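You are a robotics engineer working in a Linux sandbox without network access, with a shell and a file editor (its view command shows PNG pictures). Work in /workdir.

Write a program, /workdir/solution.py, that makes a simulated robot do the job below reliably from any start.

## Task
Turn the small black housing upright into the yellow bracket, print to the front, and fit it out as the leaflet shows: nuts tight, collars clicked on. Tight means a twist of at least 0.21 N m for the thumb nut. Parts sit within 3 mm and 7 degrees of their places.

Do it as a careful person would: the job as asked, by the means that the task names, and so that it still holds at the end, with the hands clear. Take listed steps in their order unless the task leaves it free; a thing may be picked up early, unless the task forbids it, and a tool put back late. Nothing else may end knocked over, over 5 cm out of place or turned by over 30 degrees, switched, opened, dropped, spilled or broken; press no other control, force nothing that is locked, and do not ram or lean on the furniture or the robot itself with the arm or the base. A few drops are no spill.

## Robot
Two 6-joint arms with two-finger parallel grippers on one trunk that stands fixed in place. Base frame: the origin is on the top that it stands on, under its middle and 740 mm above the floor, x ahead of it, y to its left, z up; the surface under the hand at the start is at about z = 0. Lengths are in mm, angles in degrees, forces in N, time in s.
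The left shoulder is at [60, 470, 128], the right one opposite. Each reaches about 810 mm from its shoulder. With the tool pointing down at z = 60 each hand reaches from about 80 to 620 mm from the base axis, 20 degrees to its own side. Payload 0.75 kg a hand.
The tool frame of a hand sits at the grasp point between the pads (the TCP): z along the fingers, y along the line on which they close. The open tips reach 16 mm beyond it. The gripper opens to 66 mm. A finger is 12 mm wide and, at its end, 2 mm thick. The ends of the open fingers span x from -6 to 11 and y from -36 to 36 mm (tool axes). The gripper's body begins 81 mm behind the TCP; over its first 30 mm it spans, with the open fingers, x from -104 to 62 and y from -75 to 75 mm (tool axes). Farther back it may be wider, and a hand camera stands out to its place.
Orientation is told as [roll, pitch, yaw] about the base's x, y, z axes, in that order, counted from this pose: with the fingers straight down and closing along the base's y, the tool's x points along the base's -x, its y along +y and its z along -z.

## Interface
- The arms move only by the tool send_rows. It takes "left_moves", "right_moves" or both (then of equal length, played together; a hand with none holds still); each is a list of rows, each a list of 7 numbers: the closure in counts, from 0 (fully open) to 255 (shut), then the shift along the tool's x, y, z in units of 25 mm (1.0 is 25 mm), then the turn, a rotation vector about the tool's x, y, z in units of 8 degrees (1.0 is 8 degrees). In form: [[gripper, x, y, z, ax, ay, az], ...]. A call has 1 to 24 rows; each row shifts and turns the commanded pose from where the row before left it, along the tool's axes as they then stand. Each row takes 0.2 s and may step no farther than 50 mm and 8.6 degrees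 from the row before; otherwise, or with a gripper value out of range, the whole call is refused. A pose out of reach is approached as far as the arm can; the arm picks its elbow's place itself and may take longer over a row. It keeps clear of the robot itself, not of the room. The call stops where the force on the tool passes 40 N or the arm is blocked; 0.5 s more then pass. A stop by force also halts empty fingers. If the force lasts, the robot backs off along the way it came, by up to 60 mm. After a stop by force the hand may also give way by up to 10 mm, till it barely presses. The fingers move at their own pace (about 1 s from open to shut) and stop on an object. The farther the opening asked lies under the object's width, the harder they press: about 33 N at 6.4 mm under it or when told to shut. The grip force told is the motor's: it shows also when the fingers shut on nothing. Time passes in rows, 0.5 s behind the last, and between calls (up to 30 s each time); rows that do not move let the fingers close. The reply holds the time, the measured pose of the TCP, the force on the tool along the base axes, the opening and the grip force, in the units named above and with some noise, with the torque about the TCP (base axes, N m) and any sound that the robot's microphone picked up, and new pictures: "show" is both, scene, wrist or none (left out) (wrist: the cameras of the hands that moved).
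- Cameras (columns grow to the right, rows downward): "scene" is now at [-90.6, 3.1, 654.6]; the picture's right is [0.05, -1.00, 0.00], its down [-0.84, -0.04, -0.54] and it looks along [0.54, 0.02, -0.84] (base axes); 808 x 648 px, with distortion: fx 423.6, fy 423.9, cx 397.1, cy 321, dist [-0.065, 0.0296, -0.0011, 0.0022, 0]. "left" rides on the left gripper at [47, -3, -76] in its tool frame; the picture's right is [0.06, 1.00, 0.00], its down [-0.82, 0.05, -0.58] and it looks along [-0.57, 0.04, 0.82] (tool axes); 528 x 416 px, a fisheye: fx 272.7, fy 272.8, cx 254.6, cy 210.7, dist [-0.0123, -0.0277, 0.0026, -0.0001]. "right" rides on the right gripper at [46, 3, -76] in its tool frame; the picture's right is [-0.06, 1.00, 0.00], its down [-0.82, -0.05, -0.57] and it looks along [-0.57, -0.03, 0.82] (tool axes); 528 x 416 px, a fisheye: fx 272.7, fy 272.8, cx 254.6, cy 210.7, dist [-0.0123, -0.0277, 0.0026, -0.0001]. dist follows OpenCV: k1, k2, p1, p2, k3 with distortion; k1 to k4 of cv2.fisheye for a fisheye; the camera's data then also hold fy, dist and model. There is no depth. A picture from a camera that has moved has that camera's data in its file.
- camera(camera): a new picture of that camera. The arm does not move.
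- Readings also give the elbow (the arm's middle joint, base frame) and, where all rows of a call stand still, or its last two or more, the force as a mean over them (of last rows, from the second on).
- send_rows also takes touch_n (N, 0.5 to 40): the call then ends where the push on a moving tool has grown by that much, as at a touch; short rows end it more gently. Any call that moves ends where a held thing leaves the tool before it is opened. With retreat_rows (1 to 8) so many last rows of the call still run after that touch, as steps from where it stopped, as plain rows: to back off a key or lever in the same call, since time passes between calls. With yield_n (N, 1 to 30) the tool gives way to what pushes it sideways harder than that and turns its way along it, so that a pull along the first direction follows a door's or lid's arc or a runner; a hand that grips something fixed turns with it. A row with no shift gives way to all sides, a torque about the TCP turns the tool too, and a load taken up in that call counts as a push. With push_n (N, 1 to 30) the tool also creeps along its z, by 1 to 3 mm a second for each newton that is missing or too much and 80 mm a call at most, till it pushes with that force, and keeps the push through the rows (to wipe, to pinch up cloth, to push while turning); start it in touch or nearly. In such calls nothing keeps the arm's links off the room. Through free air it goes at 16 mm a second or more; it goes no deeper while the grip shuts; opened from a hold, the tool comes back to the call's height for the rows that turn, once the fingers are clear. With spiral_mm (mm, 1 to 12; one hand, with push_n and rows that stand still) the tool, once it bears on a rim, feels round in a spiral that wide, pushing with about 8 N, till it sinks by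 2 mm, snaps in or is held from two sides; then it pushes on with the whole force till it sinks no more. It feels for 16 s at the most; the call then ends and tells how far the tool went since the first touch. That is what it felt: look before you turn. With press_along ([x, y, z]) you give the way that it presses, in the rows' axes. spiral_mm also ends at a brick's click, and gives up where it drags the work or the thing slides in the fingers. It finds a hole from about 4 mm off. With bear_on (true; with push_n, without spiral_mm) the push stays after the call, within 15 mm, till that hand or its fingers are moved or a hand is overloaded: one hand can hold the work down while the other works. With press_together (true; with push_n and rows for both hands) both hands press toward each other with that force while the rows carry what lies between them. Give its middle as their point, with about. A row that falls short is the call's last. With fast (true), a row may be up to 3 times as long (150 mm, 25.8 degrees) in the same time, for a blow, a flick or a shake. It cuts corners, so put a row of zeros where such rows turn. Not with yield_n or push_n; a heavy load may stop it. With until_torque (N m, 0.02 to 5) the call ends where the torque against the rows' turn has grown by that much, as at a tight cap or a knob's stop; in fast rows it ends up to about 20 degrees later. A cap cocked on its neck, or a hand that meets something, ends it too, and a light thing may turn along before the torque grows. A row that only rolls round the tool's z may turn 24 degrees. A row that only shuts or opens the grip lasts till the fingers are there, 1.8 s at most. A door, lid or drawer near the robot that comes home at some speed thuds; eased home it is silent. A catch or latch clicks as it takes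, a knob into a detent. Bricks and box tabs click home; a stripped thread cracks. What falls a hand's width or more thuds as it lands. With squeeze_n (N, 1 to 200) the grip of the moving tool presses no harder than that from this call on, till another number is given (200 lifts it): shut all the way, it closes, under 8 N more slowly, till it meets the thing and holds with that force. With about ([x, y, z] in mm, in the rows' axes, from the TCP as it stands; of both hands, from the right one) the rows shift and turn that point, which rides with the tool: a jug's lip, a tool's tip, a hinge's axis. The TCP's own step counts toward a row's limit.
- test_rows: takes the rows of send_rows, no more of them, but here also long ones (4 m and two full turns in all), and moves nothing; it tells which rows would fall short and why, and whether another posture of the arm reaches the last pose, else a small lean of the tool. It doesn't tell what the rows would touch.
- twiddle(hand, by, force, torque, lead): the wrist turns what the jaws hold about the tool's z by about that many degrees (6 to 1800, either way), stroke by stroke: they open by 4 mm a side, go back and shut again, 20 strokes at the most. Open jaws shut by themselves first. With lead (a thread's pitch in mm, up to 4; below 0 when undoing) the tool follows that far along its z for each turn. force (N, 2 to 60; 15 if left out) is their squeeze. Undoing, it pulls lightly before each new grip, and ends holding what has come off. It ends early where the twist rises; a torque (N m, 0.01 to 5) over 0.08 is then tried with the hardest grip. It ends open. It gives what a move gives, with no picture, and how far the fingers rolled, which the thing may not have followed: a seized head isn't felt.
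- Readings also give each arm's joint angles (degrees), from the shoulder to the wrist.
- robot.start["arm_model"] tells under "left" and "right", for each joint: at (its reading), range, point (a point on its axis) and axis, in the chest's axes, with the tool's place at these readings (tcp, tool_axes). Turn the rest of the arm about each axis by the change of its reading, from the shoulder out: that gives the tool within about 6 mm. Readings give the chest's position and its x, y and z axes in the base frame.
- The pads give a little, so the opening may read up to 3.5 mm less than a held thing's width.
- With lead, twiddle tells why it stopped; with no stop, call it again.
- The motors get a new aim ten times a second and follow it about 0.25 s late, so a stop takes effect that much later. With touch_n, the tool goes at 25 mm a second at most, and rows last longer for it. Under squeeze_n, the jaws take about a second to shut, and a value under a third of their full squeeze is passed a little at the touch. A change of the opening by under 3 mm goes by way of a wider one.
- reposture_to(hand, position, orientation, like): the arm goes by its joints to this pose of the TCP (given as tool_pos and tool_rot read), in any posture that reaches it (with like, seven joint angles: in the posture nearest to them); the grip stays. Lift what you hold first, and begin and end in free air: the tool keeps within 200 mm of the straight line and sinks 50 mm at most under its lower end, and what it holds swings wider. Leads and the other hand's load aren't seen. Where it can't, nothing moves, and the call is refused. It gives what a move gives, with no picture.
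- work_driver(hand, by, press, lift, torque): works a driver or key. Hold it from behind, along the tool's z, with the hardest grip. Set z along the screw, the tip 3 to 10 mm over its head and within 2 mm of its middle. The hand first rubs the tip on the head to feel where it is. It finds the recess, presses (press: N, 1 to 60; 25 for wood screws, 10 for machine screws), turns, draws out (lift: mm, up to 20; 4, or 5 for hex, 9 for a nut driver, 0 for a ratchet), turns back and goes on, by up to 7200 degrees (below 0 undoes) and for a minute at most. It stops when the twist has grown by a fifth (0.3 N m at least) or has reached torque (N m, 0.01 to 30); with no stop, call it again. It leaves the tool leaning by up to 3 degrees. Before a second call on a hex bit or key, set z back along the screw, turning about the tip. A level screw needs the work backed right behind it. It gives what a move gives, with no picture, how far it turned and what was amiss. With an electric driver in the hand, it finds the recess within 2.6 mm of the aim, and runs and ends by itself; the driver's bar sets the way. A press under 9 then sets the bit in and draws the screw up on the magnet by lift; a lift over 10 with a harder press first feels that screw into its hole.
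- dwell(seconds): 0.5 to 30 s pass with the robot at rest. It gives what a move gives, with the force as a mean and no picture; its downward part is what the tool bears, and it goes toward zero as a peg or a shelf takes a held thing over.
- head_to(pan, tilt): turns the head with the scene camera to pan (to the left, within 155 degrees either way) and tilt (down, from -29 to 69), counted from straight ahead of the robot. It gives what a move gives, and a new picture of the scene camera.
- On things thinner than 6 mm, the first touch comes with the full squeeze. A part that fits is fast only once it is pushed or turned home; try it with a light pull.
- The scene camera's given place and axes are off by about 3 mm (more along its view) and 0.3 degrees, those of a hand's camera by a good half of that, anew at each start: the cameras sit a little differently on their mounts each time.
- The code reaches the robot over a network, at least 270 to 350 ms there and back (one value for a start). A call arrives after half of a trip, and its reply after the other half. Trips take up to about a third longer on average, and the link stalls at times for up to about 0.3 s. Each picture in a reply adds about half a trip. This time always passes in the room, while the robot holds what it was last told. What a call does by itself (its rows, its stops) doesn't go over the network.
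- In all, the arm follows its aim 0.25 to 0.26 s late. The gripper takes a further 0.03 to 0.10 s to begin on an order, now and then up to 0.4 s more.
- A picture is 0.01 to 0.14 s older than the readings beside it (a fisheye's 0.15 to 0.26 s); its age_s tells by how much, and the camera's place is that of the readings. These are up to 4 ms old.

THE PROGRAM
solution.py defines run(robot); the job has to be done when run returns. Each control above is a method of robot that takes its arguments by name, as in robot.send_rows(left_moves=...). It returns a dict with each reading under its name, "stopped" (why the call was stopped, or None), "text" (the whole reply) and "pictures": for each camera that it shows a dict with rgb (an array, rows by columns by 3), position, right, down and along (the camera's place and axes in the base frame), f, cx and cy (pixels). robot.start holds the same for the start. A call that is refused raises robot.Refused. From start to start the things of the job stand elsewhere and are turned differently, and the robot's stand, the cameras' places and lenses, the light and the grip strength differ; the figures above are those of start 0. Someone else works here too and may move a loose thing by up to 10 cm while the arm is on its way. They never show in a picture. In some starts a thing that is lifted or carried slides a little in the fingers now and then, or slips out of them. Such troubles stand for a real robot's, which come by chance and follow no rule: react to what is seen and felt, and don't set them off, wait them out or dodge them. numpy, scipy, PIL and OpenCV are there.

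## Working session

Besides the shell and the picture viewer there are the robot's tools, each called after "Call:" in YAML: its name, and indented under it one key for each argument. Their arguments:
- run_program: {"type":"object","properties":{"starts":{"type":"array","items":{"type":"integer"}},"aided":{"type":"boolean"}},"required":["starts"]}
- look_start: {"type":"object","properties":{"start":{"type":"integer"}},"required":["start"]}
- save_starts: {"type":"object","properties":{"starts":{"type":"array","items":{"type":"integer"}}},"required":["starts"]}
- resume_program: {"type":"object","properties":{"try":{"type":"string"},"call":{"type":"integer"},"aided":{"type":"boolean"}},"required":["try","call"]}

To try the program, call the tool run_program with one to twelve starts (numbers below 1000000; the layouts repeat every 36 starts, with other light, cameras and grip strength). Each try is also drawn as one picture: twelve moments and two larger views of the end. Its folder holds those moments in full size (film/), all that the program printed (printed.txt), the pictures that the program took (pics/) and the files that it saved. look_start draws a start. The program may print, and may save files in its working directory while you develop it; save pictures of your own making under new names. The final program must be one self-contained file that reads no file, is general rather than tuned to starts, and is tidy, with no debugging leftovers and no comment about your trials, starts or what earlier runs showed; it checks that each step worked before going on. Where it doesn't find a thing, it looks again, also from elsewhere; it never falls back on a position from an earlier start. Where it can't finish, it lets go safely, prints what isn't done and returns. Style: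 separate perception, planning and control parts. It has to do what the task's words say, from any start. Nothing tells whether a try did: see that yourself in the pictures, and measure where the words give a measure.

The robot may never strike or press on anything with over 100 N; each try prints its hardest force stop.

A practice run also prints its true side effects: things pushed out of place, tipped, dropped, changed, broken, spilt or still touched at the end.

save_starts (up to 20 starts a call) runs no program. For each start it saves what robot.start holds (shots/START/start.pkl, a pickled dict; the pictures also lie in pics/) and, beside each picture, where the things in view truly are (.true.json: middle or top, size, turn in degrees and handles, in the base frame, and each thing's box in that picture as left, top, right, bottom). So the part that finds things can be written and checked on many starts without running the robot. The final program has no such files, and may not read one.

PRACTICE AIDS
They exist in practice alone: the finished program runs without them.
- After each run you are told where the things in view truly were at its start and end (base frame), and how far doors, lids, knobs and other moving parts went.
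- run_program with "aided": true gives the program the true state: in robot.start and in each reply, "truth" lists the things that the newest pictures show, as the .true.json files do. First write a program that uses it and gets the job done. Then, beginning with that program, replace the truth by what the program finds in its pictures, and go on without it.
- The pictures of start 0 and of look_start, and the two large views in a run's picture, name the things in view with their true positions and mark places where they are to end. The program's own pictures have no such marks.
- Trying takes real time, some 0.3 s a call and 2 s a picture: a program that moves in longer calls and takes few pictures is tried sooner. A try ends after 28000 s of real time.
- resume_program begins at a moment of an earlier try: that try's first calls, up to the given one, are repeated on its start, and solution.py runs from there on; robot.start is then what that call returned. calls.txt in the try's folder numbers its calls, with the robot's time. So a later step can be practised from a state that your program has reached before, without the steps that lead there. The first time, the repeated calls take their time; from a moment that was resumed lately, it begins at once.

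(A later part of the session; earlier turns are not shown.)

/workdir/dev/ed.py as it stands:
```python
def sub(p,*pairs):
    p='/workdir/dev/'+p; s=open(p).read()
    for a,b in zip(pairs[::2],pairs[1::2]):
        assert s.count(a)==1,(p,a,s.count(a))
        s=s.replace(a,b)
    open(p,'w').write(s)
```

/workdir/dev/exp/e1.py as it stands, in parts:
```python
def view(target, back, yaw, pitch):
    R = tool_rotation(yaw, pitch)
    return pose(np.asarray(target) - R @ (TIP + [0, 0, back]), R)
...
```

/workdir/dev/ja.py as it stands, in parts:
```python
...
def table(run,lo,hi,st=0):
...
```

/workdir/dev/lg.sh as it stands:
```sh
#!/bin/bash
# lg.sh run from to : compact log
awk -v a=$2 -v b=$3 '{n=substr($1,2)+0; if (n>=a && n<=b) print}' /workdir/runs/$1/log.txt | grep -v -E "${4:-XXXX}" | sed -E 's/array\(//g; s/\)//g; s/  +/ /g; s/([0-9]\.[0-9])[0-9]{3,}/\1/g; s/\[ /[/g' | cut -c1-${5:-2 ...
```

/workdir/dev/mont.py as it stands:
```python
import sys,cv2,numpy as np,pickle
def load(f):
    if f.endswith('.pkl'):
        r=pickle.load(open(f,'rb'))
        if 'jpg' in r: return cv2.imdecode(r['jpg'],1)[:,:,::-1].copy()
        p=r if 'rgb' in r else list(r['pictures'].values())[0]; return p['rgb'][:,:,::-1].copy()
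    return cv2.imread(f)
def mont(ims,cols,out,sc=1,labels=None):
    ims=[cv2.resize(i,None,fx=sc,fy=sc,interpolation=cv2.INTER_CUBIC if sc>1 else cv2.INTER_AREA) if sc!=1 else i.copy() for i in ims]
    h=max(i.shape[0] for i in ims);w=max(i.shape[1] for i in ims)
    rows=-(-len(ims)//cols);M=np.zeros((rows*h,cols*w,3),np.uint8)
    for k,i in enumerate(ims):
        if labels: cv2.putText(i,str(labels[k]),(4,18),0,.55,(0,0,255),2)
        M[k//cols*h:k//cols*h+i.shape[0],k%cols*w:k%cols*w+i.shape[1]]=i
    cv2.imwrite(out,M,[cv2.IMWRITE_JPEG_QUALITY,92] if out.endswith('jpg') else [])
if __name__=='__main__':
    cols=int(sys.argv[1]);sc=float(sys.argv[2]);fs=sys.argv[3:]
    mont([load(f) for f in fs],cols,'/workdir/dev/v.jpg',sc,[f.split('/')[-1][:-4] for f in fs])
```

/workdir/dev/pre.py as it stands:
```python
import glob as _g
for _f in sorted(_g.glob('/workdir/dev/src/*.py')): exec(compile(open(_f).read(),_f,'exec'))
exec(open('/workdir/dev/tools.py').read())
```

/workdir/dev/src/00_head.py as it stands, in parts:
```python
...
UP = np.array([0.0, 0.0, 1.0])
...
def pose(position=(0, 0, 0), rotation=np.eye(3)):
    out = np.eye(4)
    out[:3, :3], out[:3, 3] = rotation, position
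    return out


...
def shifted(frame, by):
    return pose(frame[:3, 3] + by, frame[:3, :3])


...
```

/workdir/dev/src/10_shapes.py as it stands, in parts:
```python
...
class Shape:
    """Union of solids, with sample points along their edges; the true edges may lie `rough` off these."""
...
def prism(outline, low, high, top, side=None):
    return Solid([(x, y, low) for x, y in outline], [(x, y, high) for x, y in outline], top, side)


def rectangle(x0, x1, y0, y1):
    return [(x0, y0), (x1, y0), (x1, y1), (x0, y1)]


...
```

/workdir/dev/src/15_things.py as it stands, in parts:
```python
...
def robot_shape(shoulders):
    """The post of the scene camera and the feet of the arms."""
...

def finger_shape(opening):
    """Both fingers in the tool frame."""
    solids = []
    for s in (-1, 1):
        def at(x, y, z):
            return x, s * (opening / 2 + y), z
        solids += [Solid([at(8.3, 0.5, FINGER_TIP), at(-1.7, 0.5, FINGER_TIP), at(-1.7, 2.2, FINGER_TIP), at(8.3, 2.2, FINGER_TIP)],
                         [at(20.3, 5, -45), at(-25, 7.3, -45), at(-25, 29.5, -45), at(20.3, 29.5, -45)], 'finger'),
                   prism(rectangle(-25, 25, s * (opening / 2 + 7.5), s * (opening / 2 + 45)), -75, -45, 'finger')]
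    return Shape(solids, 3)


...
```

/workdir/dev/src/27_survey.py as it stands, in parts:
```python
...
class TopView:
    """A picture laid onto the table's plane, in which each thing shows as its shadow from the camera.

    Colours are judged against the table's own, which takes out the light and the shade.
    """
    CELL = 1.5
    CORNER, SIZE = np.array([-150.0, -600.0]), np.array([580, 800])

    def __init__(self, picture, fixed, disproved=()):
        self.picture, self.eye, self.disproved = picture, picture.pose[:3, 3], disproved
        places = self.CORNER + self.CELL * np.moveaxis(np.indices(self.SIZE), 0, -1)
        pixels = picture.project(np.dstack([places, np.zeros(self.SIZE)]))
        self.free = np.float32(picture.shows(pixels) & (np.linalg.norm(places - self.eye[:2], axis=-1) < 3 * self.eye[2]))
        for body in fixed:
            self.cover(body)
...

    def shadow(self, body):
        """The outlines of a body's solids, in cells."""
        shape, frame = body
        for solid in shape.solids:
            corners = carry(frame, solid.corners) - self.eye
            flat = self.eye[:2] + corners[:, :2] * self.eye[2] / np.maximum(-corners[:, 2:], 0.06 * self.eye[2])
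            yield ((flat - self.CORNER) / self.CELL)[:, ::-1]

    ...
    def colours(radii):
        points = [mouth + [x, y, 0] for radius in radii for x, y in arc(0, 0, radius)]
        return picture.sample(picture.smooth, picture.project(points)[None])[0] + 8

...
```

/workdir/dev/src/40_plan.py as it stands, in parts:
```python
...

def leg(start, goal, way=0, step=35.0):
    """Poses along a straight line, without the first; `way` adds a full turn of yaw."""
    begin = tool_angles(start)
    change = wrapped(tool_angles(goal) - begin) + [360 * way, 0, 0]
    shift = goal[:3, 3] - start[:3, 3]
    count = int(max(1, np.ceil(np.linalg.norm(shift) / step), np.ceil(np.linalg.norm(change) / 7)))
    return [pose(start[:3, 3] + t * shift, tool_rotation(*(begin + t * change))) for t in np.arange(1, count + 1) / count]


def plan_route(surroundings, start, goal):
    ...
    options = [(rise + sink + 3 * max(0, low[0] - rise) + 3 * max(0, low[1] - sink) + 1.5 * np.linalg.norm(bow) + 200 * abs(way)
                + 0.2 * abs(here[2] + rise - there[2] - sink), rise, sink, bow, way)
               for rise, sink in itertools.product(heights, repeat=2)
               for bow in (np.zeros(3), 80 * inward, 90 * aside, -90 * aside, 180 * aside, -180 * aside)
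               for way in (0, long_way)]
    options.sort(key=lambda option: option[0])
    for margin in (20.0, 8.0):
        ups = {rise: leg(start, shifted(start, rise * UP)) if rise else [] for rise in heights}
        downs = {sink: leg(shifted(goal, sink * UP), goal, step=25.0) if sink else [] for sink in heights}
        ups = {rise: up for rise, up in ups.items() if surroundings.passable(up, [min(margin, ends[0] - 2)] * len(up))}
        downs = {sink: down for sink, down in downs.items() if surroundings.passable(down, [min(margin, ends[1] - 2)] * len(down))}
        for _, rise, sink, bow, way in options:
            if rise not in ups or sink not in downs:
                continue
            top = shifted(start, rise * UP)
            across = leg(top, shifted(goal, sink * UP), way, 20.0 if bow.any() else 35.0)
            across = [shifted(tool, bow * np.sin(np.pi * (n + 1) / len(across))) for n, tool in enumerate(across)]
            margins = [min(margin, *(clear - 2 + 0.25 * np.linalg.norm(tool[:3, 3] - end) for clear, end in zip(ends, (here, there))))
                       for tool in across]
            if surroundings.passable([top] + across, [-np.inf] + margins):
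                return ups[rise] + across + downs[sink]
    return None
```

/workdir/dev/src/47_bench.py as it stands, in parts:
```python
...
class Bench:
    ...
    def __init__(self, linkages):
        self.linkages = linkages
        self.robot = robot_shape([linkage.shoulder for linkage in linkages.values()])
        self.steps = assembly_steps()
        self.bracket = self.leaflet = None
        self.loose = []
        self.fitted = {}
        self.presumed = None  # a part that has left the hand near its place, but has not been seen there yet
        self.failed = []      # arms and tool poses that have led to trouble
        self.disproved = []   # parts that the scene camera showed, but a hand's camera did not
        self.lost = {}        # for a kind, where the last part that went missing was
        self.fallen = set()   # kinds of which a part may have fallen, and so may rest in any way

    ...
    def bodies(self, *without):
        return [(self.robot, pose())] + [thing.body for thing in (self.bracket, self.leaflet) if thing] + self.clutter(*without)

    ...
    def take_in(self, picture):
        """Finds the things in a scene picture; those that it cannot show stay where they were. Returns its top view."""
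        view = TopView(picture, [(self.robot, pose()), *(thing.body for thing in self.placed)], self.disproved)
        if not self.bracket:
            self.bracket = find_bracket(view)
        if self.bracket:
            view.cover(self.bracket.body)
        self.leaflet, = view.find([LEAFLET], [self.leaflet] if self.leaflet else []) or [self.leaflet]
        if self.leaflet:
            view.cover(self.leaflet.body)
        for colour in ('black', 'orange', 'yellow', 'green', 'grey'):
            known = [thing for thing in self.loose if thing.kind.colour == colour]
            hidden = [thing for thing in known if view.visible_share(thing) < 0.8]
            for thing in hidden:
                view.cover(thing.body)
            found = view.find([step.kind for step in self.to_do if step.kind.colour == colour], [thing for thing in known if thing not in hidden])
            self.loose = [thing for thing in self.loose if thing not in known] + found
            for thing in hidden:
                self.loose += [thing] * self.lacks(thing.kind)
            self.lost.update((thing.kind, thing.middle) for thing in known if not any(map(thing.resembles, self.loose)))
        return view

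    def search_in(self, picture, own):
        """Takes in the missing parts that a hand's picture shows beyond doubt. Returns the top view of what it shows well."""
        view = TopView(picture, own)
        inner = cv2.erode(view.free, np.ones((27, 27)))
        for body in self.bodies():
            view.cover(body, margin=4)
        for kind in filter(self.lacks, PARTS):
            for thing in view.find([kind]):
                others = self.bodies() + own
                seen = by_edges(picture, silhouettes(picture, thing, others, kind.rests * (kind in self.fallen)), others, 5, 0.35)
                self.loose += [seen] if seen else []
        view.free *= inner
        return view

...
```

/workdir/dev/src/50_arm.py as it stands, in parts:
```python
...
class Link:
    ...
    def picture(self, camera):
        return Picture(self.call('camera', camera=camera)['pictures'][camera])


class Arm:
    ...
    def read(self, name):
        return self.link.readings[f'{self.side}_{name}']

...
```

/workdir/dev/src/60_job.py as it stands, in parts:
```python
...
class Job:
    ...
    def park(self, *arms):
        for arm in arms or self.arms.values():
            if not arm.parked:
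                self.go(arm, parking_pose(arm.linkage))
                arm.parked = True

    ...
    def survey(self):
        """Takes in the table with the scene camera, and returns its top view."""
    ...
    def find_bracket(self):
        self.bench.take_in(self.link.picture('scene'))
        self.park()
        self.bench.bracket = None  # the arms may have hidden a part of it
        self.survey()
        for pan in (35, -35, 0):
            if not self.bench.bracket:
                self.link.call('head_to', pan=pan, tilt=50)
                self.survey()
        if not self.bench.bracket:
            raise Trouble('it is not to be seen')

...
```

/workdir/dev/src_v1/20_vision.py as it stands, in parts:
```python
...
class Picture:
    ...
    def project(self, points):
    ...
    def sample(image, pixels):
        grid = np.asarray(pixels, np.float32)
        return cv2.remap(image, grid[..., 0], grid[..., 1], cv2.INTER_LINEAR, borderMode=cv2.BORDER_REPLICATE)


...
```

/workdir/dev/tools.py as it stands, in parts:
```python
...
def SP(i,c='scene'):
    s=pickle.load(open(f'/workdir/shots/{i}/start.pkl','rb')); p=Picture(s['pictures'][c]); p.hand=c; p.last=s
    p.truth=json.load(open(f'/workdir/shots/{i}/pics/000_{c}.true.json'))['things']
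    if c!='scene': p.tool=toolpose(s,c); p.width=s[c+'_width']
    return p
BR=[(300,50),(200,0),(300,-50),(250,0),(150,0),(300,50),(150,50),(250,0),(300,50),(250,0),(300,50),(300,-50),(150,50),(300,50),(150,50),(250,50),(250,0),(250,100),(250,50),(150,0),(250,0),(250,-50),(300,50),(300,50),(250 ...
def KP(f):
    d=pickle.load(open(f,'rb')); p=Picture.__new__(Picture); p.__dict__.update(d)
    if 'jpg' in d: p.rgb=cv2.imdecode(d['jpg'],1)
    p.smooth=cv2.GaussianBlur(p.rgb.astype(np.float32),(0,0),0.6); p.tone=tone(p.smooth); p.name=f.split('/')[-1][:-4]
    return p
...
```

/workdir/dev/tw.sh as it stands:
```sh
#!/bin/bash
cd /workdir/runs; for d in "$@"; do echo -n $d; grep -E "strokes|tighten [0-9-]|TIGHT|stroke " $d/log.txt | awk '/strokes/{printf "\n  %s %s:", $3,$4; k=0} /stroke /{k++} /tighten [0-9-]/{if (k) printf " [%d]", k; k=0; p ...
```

View /workdir/runs/028_start134/film.png

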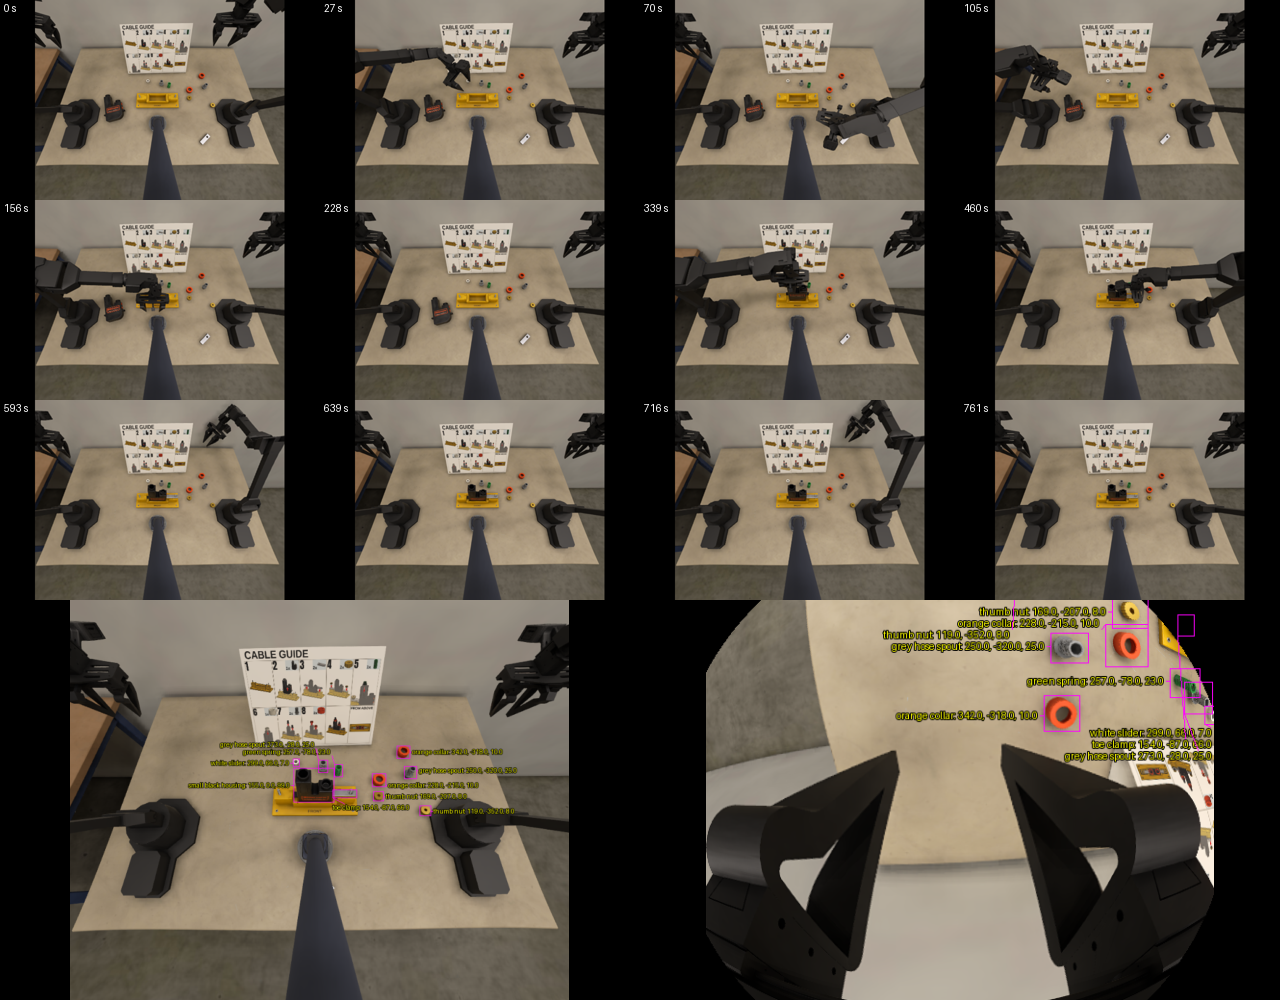

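```bash
cd /workdir/dev; ./lg.sh 028_start134 29 90 'lower|SURVEY' 130 | head -60; cat tools.py | head -60
```

```text
[29] calibrate right [48.1 4. -79.6] 0.97 367 [-0.2 -0.1 1.3 -0.1 -0.2 -0.1]
[29] TASK take stock t 57.8 cpu 13
[31] SEARCH [-60. -20. 10.] 177
[35] localise 0.83 78 [-2. -2.1 0.2 0. -0. 0.7]
[35] SEARCH [-60. 40. 10.] 153
[41] localise 1.0 49 [-0.2 0.3 -0.1 0.1 -0. -0.1]
[41] patch [79.5 34.3] toe clamp 0.79
[41] silhouettes [0.0]
[41] edges []
[41] SEARCH [600. 20. 10.] 135
[41] SEARCH [60. -20. 10.] 113
[46] localise 0.97 106 [1.1 -0.4 -0.1 -0. 0.1 0.3]
[46] SEARCH [580. 180. 10.] 112
[46] SEARCH [-100. 80. 10.] 87
[51] localise 1.0 40 [-2.5 0.2 0.4 0.4 -0.3 -0.2]
[51] SEARCH [580. -220. 10.] 77
[56] localise 0.0 0 [0. 0. 0. 0. 0. 0.]
[56] patch [651.5 -295.1] toe clamp 0.5
[56] SEARCH [60. 20. 10.] 52
[60] localise 0.94 120 [0.8 0.4 -0.8 0.3 -0.1 -0.1]
[60] SEARCH [-20. -60. 10.] 51
[65] localise 0.98 61 [1.5 0.8 -0.3 -0.2 0.2 -0.1]
[65] SEARCH [280. -80. 10.] 48
[69] localise 1.0 102 [-0.5 -0.6 0.1 0.2 -0.2 -0. ]
[69] SEARCH [300. -40. 10.] 46
[72] localise 0.99 118 [-1.5 -1. -1.6 -0.1 -0.1 -0. ]
[72] patch [492.9 -310.3] toe clamp 0.58
[72] silhouettes [0.6]
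[72] edges [(0.77, 43, [0.1, 0. , 0. , 0. , 0. , 0.5]]
[72] TASK fit the housing t 192.8 cpu 28
[74] PLAN housing [25.5 246.9 18.7] [('left', [0., -48., 0.], [230., 260., 0.], 12, ('left', [0., -10., 0.], [153.9, -1.2, 12. ], 
[77] localise 0.95 62 [0.3 0.5 -0.3 -0.3 0.6 0.5]
[77] edges [(0.12, 288, [-2.4, -7.1, 0.1, 0. , -0. , -1.9]]
[77] TROUBLE fit the housing the housing is not where it was
[81] patch [80.7 231.8] housing 0.9
[81] PLAN housing [7.4 199.6 18.7] [('left', [0., -48., 0.], [230., 260., 0.], 11, ('left', [0., -10., 0.], [153.9, -1.2, 12. ], 8
[84] localise 0.94 52 [0.6 0.4 0.4 -0.2 0.2 -0. ]
[84] edges [(0.88, 292, [-2.2, -0.9, 0.8, 0.2, -0.2, -0. ]]
[84] measure housing [-2.2 -0.8 0.4 0.2 -0.2 -0. ]
[89] closed 41.6 [0.3 0.1 -0.4 0.1 -0. -0.1]
import glob,pickle,sys,json,time
sys.path.insert(0,'/workdir/dev')
from mont import mont
np.set_printoptions(suppress=True,precision=2,linewidth=170)
TOOL_DOWN=np.diag([-1.,1.,-1.])
def toolpose(l,h): return pose(l[h+'_tool_pos'],Rotation.from_euler('xyz',l[h+'_tool_rot'],degrees=True).as_matrix()@TOOL_DOWN)
def LP(run,i):
    r=pickle.load(open(glob.glob(f'/workdir/runs/{run}*/p{i:03d}*.pkl')[0],'rb')); h=list(r['pictures'])[0]
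    p=Picture(r['pictures'][h]); p.hand=h; p.last=r['last']; p.truth=r.get('truth')
    if h!='scene': p.tool=toolpose(p.last,h); p.width=p.last[h+'_width']
    return p
def draw(pic,groups,sc=2,box=None,gamma=1):
    im=cv2.resize((255*(pic.rgb[:,:,::-1]/255.)**gamma).astype('uint8'),None,fx=sc,fy=sc,interpolation=cv2.INTER_CUBIC)
    for bodies,others,*kw in groups:
        o=visible_outline(pic,bodies,others,*kw)
        if len(o.points)==0: continue
        px=pic.project(o.points); off,q=nearest_edges(pic,px,o,2)
        for (u,v),a,b in zip(px,off,q):
            cv2.circle(im,(int(((u+.5)*sc-.5)*16),int(((v+.5)*sc-.5)*16)),14,(255,255,0) if abs(a)<1.2 and b>.25 else (255,0,255),-1,cv2.LINE_AA,4)
    if box: im=im[int(box[1]*sc):int(box[3]*sc),int(box[0]*sc):int(box[2]*sc)]
    return im
from scipy.spatial import cKDTree
def calibrate(make,P,keys,views,rounds=(4,3,2,2),psig=3.0,clear=3.0,verbose=True):
    """views: dicts pic, frame, others, pivot, spread ; make(P,view)->Shape"""
    P={k:v+(.0137*np.sin(7.3*j+1) if k in keys else 0) for j,(k,v) in enumerate(P.items())}; P0=dict(P); nk=len(keys)
    for v in views: v.setdefault('step',np.zeros(6))
    for reach in rounds:
        cache={}; data=[]
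        for v in views:
            key=v.get('key')
            if key not in cache:
                S=make(P,v); cache[key]=(S,[(make({**P,k:P[k]+1e-5},v).points-S.points)/1e-5 for k in keys],cKDTree(S.points))
            S,D,tree=cache[key]; pic=v['pic']; F=nudge(v['step'],v['pivot'])@v['frame']
            o=visible_outline(pic,[(S,F)],v['others'],clear)
            if len(o.points)<5: data.append(None); continue
            idx=tree.query(carry(inverse(F),o.points))[1]; px=pic.project(o.points); off,q=nearest_edges(pic,px,o,reach)
            Jp=np.stack([((pic.project(carry(F,S.points[idx]+.01*d[idx]))-px)/.01*o.normals).sum(1) for d in D],1)
            Jv=np.stack([((pic.project(carry(nudge(v['step']+.01*a,v['pivot'])@v['frame'],S.points[idx]))-px)/.01*o.normals).sum(1) for a in np.eye(6)],1)
            data.append((Jp,Jv,off,q))
        n=nk+6*len(views); x=np.zeros(n)
        for width in np.geomspace(reach,.6,5):
            H=np.zeros((n,n)); g=np.zeros(n); H[:nk,:nk]=np.eye(nk)/psig**2; g[:nk]=[(P0[k]-P[k])/psig**2 for k in keys]
            for j,(v,d) in enumerate(zip(views,data)):
                s=nk+6*j+np.arange(6); pr=np.asarray(v['spread'],float)**-2.; H[s,s]+=pr; g[s]-=pr*v['step']
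                if d is None: continue
                Jp,Jv,off,q=d; I=np.r_[np.arange(nk),s]; J=np.c_[Jp,Jv]; r=off-J@x[I]; w=q/(1+(r/width)**2)**2*min(1,100/len(r))/width**2
                H[np.ix_(I,I)]+=J.T@(w[:,None]*J); g[I]+=J.T@(w*off); v['score']=np.mean((np.abs(r)<1.2)*np.minimum(1,2*q)); v['rms']=np.median(np.abs(r))
            x=np.linalg.solve(H,g)
        for k,d in zip(keys,x): P[k]+=d
        for j,v in enumerate(views): v['step']=v['step']+x[nk+6*j:][:6]
    sd=np.sqrt(np.diag(np.linalg.inv(H)))
    if verbose: print({k:round(float(P[k]),2) for k in P}); print('sd',dict(zip(keys,[round(float(s),2) for s in sd])))
    return P
def SP(i,c='scene'):
    s=pickle.load(open(f'/workdir/shots/{i}/start.pkl','rb')); p=Picture(s['pictures'][c]); p.hand=c; p.last=s
    p.truth=json.load(open(f'/workdir/shots/{i}/pics/000_{c}.true.json'))['things']
    if c!='scene': p.tool=toolpose(s,c); p.width=s[c+'_width']
    return p
BR=[(300,50),(200,0),(300,-50),(250,0),(150,0),(300,50),(150,50),(250,0),(300,50),(250,0),(300,50),(300,-50),(150,50),(300,50),(150,50),(250,50),(250,0),(250,100),(250,50),(150,0),(250,0),(250,-50),(300,50),(300,50),(250,0),(300,50),(150,0),(250,100),(250,0),(200,0),(300,50),(250,100),(200,50),(200,0),(250,0),(200,-50)]
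def KP(f):
```

```bash
cd /workdir/dev; cat > t50.py <<'EOF'
exec(open('pre.py').read())
def log(*a): pass
ims=[]
class TV(TopView):
    CELL=5.; CORNER,SIZE=np.array([-300.,-800.]),np.array([260,320])
for st in (0,1,2,3,4,5,6,7,8,9,26,140,141,145,150,155):
    p=SP(st); v=TV(p,[])
    places = v.CORNER + v.CELL * np.moveaxis(np.indices(v.SIZE), 0, -1)
    rgb=p.sample(p.smooth,p.project(np.dstack([places,np.zeros(v.SIZE)])))
    im=np.uint8(rgb[::-1,::-1,::-1]).copy()
    for x in (600,800): cv2.line(im,(0,int(259-(x+300)/5)),(20,int(259-(x+300)/5)),(0,0,255))
    cv2.putText(im,str(st),(25,15),0,.5,(0,0,255)); ims.append(im)
cv2.imwrite('v.jpg',np.vstack([np.hstack(ims[i:i+4]) for i in range(0,16,4)]))
EOF
python3 t50.py
```

```text
(no output)
```

View /workdir/dev/v.jpg

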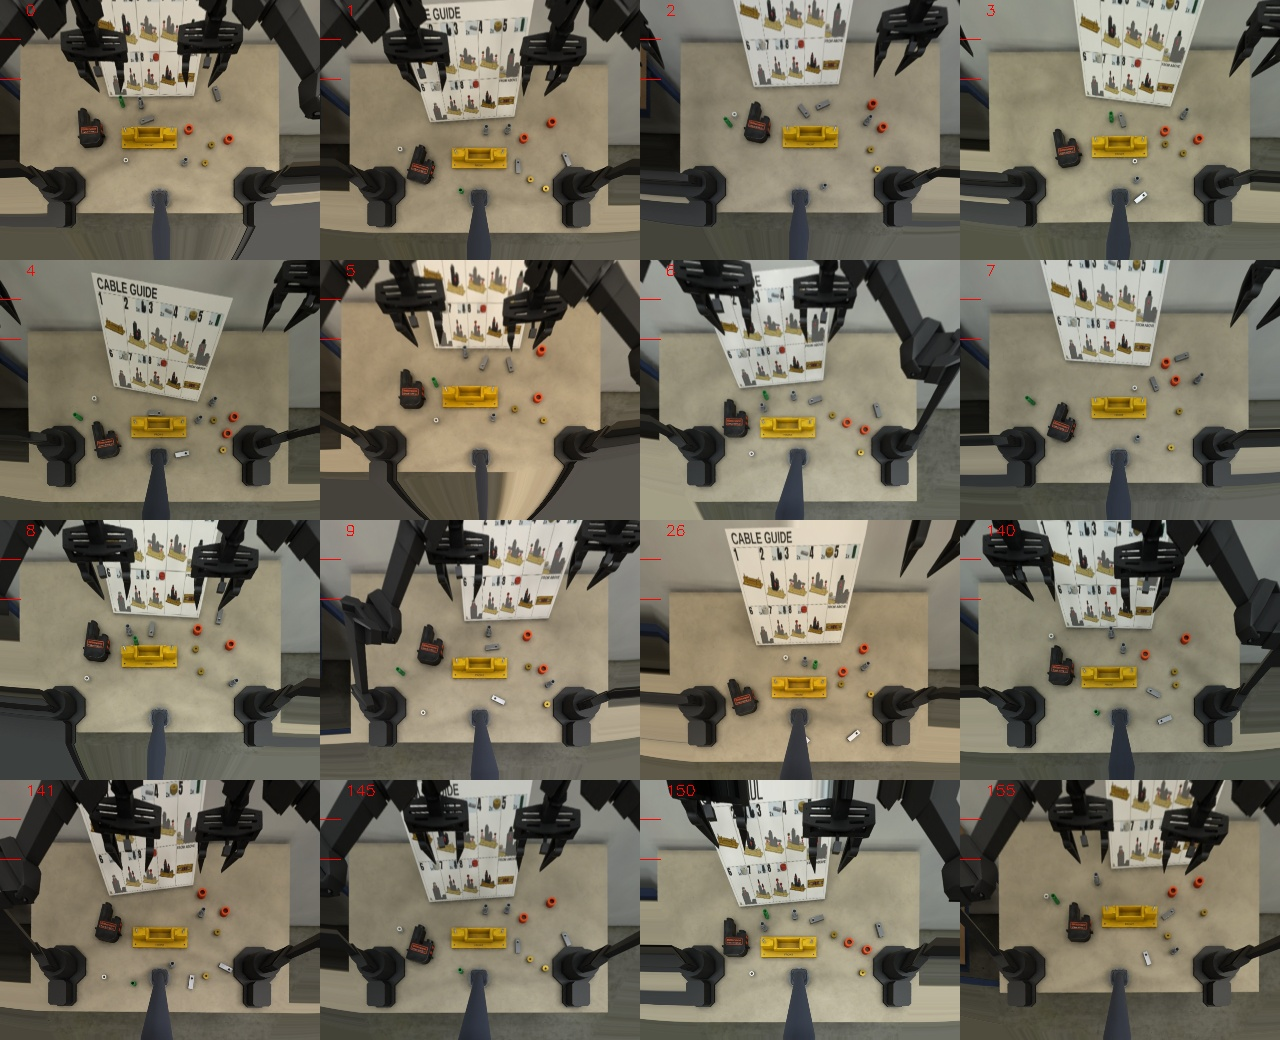

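```bash
cd /workdir/dev; cat > /tmp/e.py <<'EOF'
from ed import sub
sub('src/27_survey.py',
"np.array([580, 800])", "np.array([650, 800])",
'''    def shadow(self, body):''', '''    def table_edges(self):
        """The x of the table's near and far edge, as far as they are in view."""
        bare = self.free * (np.max(list(self.colours.values()), 0) < 0.5)
        rows = np.flatnonzero(bare.sum(1) > 0.12 * self.free.sum(1) - 5)
        rows = max(np.split(rows, np.flatnonzero(np.diff(rows) > 8) + 1), key=len)
        return self.CORNER[0] + self.CELL * rows[[0, -1]]

    def shadow(self, body):''')
EOF
PYTHONPATH=. python3 /tmp/e.py; cat > t50.py <<'EOF'
exec(open('pre.py').read())
def log(*a): pass
out=[]
for f in sorted(glob.glob('/workdir/runs/02[3-8]*/k000[3-9]_scene.pkl')):
    p=KP(f); v=TopView(p,[(robot_shape([np.array([60,470,128]),np.array([60,-470,128])]),pose())])
    bare = v.free * (np.max(list(v.colours.values()), 0) < 0.5); sh=bare.sum(1)/(v.free.sum(1)+1); e=v.table_edges(); k=int((e[1]+150)/1.5)
    print(f[14:27],p.B[:2,3].round(),e,e-p.B[0,3].round(),sh[k-60:k-8].min().round(2),sh[k+4:].max(initial=0).round(2))
for st in list(range(36))+list(range(136,156)):
    p=SP(st); v=TopView(p,[(robot_shape([np.array([60,470,128]),np.array([60,-470,128])]),pose())]); out.append(list(map(int,v.table_edges()-BR[st%36][0])))
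print(out)
EOF
python3 t50.py
```

```text
024_start36/k [304.  51.] [-150.   784.5] [-454.   480.5] 0.55 0.05
024_start40/k [154.   0.] [-150.  633.] [-304.  479.] 0.51 0.0
024_start57/k [255. -50.] [-150.   736.5] [-405.   481.5] 0.56 0.0
024_start62/k [154.   1.] [-150.   634.5] [-304.   480.5] 0.54 0.0
025_start73/k [205.  -0.] [-150.  687.] [-355.  482.] 0.53 0.0
025_start74/k [304. -48.] [-150.   784.5] [-454.   480.5] 0.57 0.0
025_start75/k [254.   0.] [-150.   733.5] [-404.   479.5] 0.55 0.0
025_start98/k [154.   0.] [-150.  633.] [-304.  479.] 0.54 0.0
027_start111/ [255.   0.] [-150.   736.5] [-405.   481.5] 0.55 0.0
027_start134/ [154.  -1.] [-150.  636.] [-304.  482.] 0.54 0.0
027_start76/k [154.   0.] [-150.   631.5] [-304.   477.5] 0.51 0.0
027_start77/k [305.  48.] [-150.  792.] [-455.  487.] 0.56 0.0
028_start134/ [154.  -1.] [-150.  636.] [-304.  482.] 0.54 0.0
028_start78/k [154.  51.] [-150.   634.5] [-304.   480.5] 0.54 0.0
028_start79/k [254.   0.] [-150.   733.5] [-404.   479.5] 0.56 0.0
028_start80/k [304.  50.] [-150.   784.5] [-454.   480.5] 0.55 0.05
028_start81/k [254.  -0.] [-150.  735.] [-404.  481.] 0.57 0.11
[[-450, 478], [-350, 482], [-450, 486], [-400, 498], [-300, 495], [-450, 487], [-300, 483], [-400, 482], [-430, 490], [-400, 479], [-450, 480], [-450, 477], [-300, 493], [-450, 472], [-300, 495], [-400, 473], [-400, 483], [-400, 486], [-400, 483], [-300, 492], [-400, 480], [-400, 488], [-450, 492], [-417, 484], [-400, 491], [-450, 478], [-300, 487], [-400, 486], [-400, 489], [-350, 481], [-450, 499], [-400, 480], [-350, 491], [-350, 494], [-400, 483], [-350, 479], [-400, 494], [-350, 491], [-450, 484], [-400, 479], [-350, 490], [-350, 485], [-400, 489], [-350, 490], [-450, 472], [-350, 482], [-450, 483], [-400, 485], [-300, 480], [-450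, 456], [-300, 496], [-400, 486], [-450, 499], [-400, 479], [-450, 478], [-450, 492]]
```

```bash
cd /workdir/dev; grep -n -E "TROUBLE" ../runs/028_start{78,79,81}/log.txt | cut -c1-150; ./tw.sh 028_start78 028_start79 028_start80 028_start81; cd ../runs;  for d in 028_start*; do grep -E "TASK fit the (spring|slider|short spout|tall spout)|tipped|NOT IN" $d/log.txt | awk -v d=$d '/TASK/{printf "\n%s %s %s:", d, $5, ($6=="t"?"":$6)} /tipped/{s=$0; sub(/.*tipped/,"",s); sub(/F.*/,"",s); gsub(/  +/," ",s); printf "%s", s} /NOT IN/{printf " NOTIN"}'; done
```

```text
../runs/028_start78/log.txt:157:[160] TROUBLE fit the left toe clamp the fingers did not get hold of the toe clamp
../runs/028_start79/log.txt:45:[41] TROUBLE fit the housing the housing has slipped out of the fingers
../runs/028_start79/log.txt:218:[210] TROUBLE fit the right thumb nut the thumb nut has slipped out of the fingers
../runs/028_start79/log.txt:233:[225] TROUBLE fit the right thumb nut the thumb nut has slipped out of the fingers
../runs/028_start79/log.txt:249:[240] TROUBLE fit the right thumb nut the thumb nut has slipped out of the fingers
../runs/028_start79/log.txt:350:[355] TROUBLE fit the left thumb nut no thumb nut can be reached
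../runs/028_start79/log.txt:520:[572] TROUBLE fit the slider the slider is not where it was
../runs/028_start81/log.txt:212:[228] TROUBLE tighten the right thumb nut the fingers are not round it
028_start78
  right 168.0: [14] 0.16 0.24 0.31 0.33 0.29 0.24 0.25 0.17 0.17 0.11 0.23 0.35 0.44 => 0.44 2190
  left 60.0: [37] 0.17 0.21 0.22 0.18 0.07 0.19 0.22 0.29 0.35 0.37 0.4 0.34 0.33 => 0.40 2173
028_start79
  right 168.0: [14] 0.31 0.23 0.25 0.16 0.2 0.23 0.35 0.46 => 0.45 2200
  left 48.0: [48] 0.11 0.19 0.27 0.28 0.33 0.38 0.5 => 0.49 2284
028_start80
  right 168.0: [14] 0.16 0.19 0.24 0.3 0.34 0.41 => 0.41 2202
  left 84.0: [26] 0.15 0.18 0.21 0.14 0.11 0.1 0.18 0.21 0.27 0.31 0.4 0.37 0.36 => 0.39 2172
028_start81
  right 168.0:
  right 168.0: [6] 0.1 0.12 0.14 0.17 0.25 0.3 0.36 0.43 => 0.42 861.
  left 72.0: [31] 0.14 0.1 0.13 0.17 0.25 0.26 0.32 0.38 0.47 => 0.46 2228

028_start78 spring : 0 [ -0.9 -0.1 -10.6] 
028_start78 slider : 0 [ 0.1 -0.2 -6.1] 
028_start78 short spout: 0 [-1. -0.5 -6.6] 
028_start78 tall spout: 0 [ 0.1 -0.1 -5.9] 
028_start79 spring : 0 [ -2. 0.9 -12.3] 
028_start79 slider : 0 [-1.8 0.6 -8.7] 
028_start79 short spout: 0 [-2.8 -0.9 -7.7] 
028_start79 tall spout: 0 [-1.3 1.2 -7.6] 
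028_start80 spring : 0 [ 3.3 -1. -8.1] 
028_start80 slider : 0 [-0.9 -0.6 -5.6] 
028_start80 short spout: 0 [-1.4 -0.9 -8.4] 
028_start80 tall spout: 0 [ 0.5 -1.6 -6.4] 
028_start81 spring : 0 [ 1.3 -1.1 -9.8] 
028_start81 slider : 0 [-1.2 0.4 -5.6] 
028_start81 short spout: 0 [ 1.8 -0.9 -6.1] 
028_start81 tall spout: 0 [-1.9 -0.1 -8.4] 
```

```bash
cd /workdir/dev; cat > /tmp/e.py <<'EOF'
from ed import sub
sub('src/27_survey.py',
'''    def table_edges(self):
        """The x of the table's near and far edge, as far as they are in view."""
''', '''    def far_edge(self):
        """The x at which the table ends."""
''',
'''        rows = max(np.split(rows, np.flatnonzero(np.diff(rows) > 8) + 1), key=len)
        return self.CORNER[0] + self.CELL * rows[[0, -1]]
''', '''        return self.CORNER[0] + self.CELL * max(np.split(rows, np.flatnonzero(np.diff(rows) > 8) + 1), key=len)[-1]
''')
sub('src/15_things.py',
'''def finger_shape(opening):''', '''def wall_shape(x):
    return Shape([prism(rectangle(x, x + 300, -900, 900), 0, 600, 'grey')], 300)


def finger_shape(opening):''')
sub('src/47_bench.py',
'''        self.robot = robot_shape([linkage.shoulder for linkage in linkages.values()])
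''', '''        self.fixtures = [(robot_shape([linkage.shoulder for linkage in linkages.values()]), pose())]
''',
"return [(self.robot, pose())] + [thing.body", "return self.fixtures + [thing.body",
'''        view = TopView(picture, [(self.robot, pose()), *(thing.body for thing in self.placed)], self.disproved)
        if not self.bracket:
            self.bracket = find_bracket(view)
''', '''        view = TopView(picture, self.fixtures + [thing.body for thing in self.placed], self.disproved)
        if not self.bracket:
            self.bracket = find_bracket(view)
''',
'''    def search_in(self''', '''    def find_wall(self, picture):
        """Takes it that a wall stands right behind the table."""
        self.fixtures[1:] = [(wall_shape(TopView(picture, self.fixtures[:1]).far_edge()), pose())]

    def search_in(self''')
sub('src/60_job.py',
'''        self.bench.take_in(self.link.picture('scene'))
        self.park()
        self.bench.bracket = None  # the arms may have hidden a part of it
        self.survey()
''', '''        self.bench.take_in(self.link.picture('scene'))
        self.park()
        self.bench.bracket = None  # the arms may have hidden a part of it
        self.bench.find_wall(self.link.picture('scene'))
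        self.survey()
''')
sub('src/40_plan.py', "def leg(start, goal, way=0, step=35.0):", "def leg(start, goal, way=0, step=26.0):",
"leg(shifted(goal, sink * UP), goal, step=25.0)", "leg(shifted(goal, sink * UP), goal, step=20.0)",
"20.0 if bow.any() else 35.0)", "18.0 if bow.any() else 26.0)")
EOF
PYTHONPATH=. python3 /tmp/e.py; grep -n "\.robot\b" src/*.py | grep -v "self.robot = robot\|self.robot, control\|robot.Refused"; ./lg.sh 028_start78 148 162 'patch|SURVEY' 150; ./lg.sh 028_start81 215 230 'patch|SURVEY' 150; cat src/10_shapes.py
```

```text
[148] lower 12 [-2.2 1. -7.2] [-0.7 -0.6 0.1]
[149] lower 4 [0.1 1.8 -3.2] [-0.2 -0.3 -0.2]
[150] lower 0 [-0.7 2.5 -1.7] [-0.1 -0.1 -0. ]
[151] lower 12 [-1.4 3.2 -2.1] [-0.1 -0.1 0.1]
[152] lower 4 [0.5 -1.9 6.5] [1.7 1.2 0.4]
[153] lower 0 [0.6 -1.3 7. ] [2.2 1.5 0.4]
[154] lower 0 [0.1 -0.3 3.4] [2.6 1.8 0.5]
[155] lower 12 [-0.4 -0.8 4.8] [2.6 1.9 0.8]
[156] lower 4 [0.4 -2.6 5.9] [0.8 0.2 0.1]
[157] lower 0 [-1.1 -1.6 0.9] [-0.1 0. -0.1]
[158] lower 0 [0.8 -0.1 -1.5] [-0.2 -0.2 -0.1]
[160] closed 0.3 [-1.2 -1. 0.7 -0.5 -0.2 -0. ]
[160] TROUBLE fit the left toe clamp the fingers did not get hold of the toe clamp
[215] stroke 335 168 [-1.9 1. -5.2] 28.2 0.07 [2.2, 6.6, -5.8]
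[217] stroke 503 168 [-1. 0.6 -4.7] 28.7 0.01 [2.7, 7.3, -6.8]
[219] stroke 671 168 [-1.6 1. -4.8] 27.9 0.04 [4.3, 8.7, -0.2]
[221] stroke 839 168 [-1.2 1. -4.6] 28.6 0.03 [2.6, 7.0, -3.6]
[223] stroke 1007 168 [-2. 1.2 -5.2] 28.4 0.07 [4.0, 9.1, -6.7]
[225] stroke 1175 167 [-1.7 1. -5.6] 28.5 0.07 [5.5, 9.2, -5.5]
[227] stroke 1343 168 [-2.3 1.3 -5.5] 28.4 0.08 [3.9, 10.4, -7.6]
[228] TROUBLE tighten the right thumb nut the fingers are not round it
# Typical colours of the surfaces. Only their differences across an edge are used.
COLOURS = {
    'table': (175, 163, 138), 'shade': (80, 72, 56), 'hole': (12, 12, 12), 'finger': (26, 24, 22),
    'yellow': (190, 148, 18),
    'black': (48, 48, 50),
    'orange': (215, 70, 32), 'orange side': (140, 42, 18),
    'brass': (165, 138, 55), 'brass side': (120, 88, 25), 'thread': (55, 38, 12),
    'green': (50, 140, 65), 'green side': (28, 80, 34),
    'white': (235, 230, 222), 'white side': (165, 160, 148),
    'steel': (150, 150, 152), 'steel side': (105, 103, 98),
    'grey': (125, 127, 133), 'grey side': (66, 66, 66),
}
SURFACE = {name: index for index, name in enumerate(COLOURS)}


class Solid:
    """Convex body between two matching outlines; the faces that look along `face` have the colour `top`."""

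    def __init__(self, lower, upper, top, side=None, face=UP):
        lower, upper = np.asarray(lower, float), np.asarray(upper, float)
        self.corners = np.vstack([lower, upper])
        planes = np.unique(np.round(ConvexHull(self.corners).equations, 6), axis=0)
        self.normals, self.offsets = planes[:, :3], planes[:, 3]
        side = side or (top + ' side' if top + ' side' in SURFACE else top)
        self.surfaces = np.where(self.normals @ face > 0.6, SURFACE[top], SURFACE[side])
        self.edges = [(a, b) for ring in (lower, upper) for a, b in zip(ring, np.roll(ring, 1, 0))]
        self.edges += list(zip(lower, upper))
        self.centre = (self.corners.min(0) + self.corners.max(0)) / 2
        self.radius = np.linalg.norm(self.corners - self.centre, axis=1).max()

    def cast(self, origin, rays):
        """Indices of the rays that hit, with the distance and the surface met."""
        to_centre = self.centre - origin
        near = np.flatnonzero((rays @ to_centre) ** 2 > to_centre @ to_centre - self.radius ** 2)
        slope = rays[near] @ self.normals.T
        reach = -(self.normals @ origin + self.offsets) / np.where(np.abs(slope) < 1e-9, 1e-9, slope)
        entry = np.where(slope < -1e-9, reach, -np.inf)
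        depth = entry.max(1)
        hit = (depth > 0) & (depth < np.where(slope >= -1e-9, reach, np.inf).min(1))
        return near[hit], depth[hit], self.surfaces[entry[hit].argmax(1)]

    def distance(self, points):
        """A lower bound of the distance to points, negative inside."""
        return (points @ self.normals.T + self.offsets).max(1)


class Tube(Solid):
    """Upright cylinder with a bore through it."""

    def __init__(self, radius, bore, low, high, colour):
        outer, inner = ([np.array([(x, y, z) for x, y in arc(0, 0, r)]) for z in (low, high)]
                        for r in (radius, bore / np.cos(np.pi / 32)))
        super().__init__(*outer, colour)
        self.bore, self.ends, self.wall = bore, (low, high), SURFACE[colour + ' side']
        self.surfaces[self.normals[:, 2] < -0.6] = SURFACE[colour]
        self.edges += [(a, b) for ring in inner for a, b in zip(ring, np.roll(ring, 1, 0))]

    def cast(self, origin, rays):
        index, depth, surface = super().cast(origin, rays)
        entry, across = origin + depth[:, None] * rays[index], rays[index, :2]
        a, b, c = (across ** 2).sum(1) + 1e-12, (entry[:, :2] * across).sum(1), (entry[:, :2] ** 2).sum(1) - self.bore ** 2
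        run = (c < 0) * (np.sqrt(np.abs(b * b - a * c)) - b) / a
        height = entry[:, 2] + run * rays[index, 2]
        hit = (c >= 0) | (self.ends[0] < height) & (height < self.ends[1])
        return index[hit], (depth + run)[hit], np.where(c < 0, self.wall, surface)[hit]


class Shape:
    """Union of solids, with sample points along their edges; the true edges may lie `rough` off these."""

    def __init__(self, solids, spacing, rough=0.0):
        self.solids, self.rough = solids, rough
        points, tangents = [], []
        for a, b in (edge for solid in solids for edge in solid.edges):
            length = np.linalg.norm(b - a)
            if length > 0.3:
                count = max(1, round(length / spacing))
                points.append(a + np.outer((np.arange(count) + 0.5) / count, b - a))
                tangents.append(np.tile((b - a) / length, (count, 1)))
        self.points, self.tangents = np.vstack(points), np.vstack(tangents)

    def around(self, middle, radius):
        """The same shape with only the sample points near a place."""
        part, near = copy.copy(self), np.linalg.norm(self.points - middle, axis=1) < radius
        part.points, part.tangents = self.points[near], self.tangents[near]
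        return part


def prism(outline, low, high, top, side=None):
    return Solid([(x, y, low) for x, y in outline], [(x, y, high) for x, y in outline], top, side)


def rectangle(x0, x1, y0, y1):
    return [(x0, y0), (x1, y0), (x1, y1), (x0, y1)]


def arc(x, y, radius, start=0, end=360, count=32):
    angles = np.radians(np.linspace(start, end, count, endpoint=end - start < 360))
    return list(zip(x + radius * np.cos(angles), y + radius * np.sin(angles)))


def rounded(x0, x1, y0, y1, radius):
    corners = rectangle(x0 + radius, x1 - radius, y0 + radius, y1 - radius)
    return [point for n, (x, y) in enumerate(corners) for point in arc(x, y, radius, 180 + 90 * n, 270 + 90 * n, 3)]


def cylinder(radius, low, high, top, side=None, y=0.0, x=0.0):
    return prism(arc(x, y, radius, count=32 if radius > 6 else 16), low, high, top, side)


def spot(radius, height, colour, y=0.0, x=0.0):
    """A round mark on a top face, such as the mouth of a hole."""
    return cylinder(radius, height - 0.1, height + radius * 0.002 + 0.02 / radius, colour, colour, y, x)


def slab(outline, front, back, top, side=None):
    """Prism along x with an outline in y and z; the face to the front has the colour `top`."""
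    return Solid([(front, y, z) for y, z in outline], [(back, y, z) for y, z in outline], top, side, (-1, 0, 0))
```

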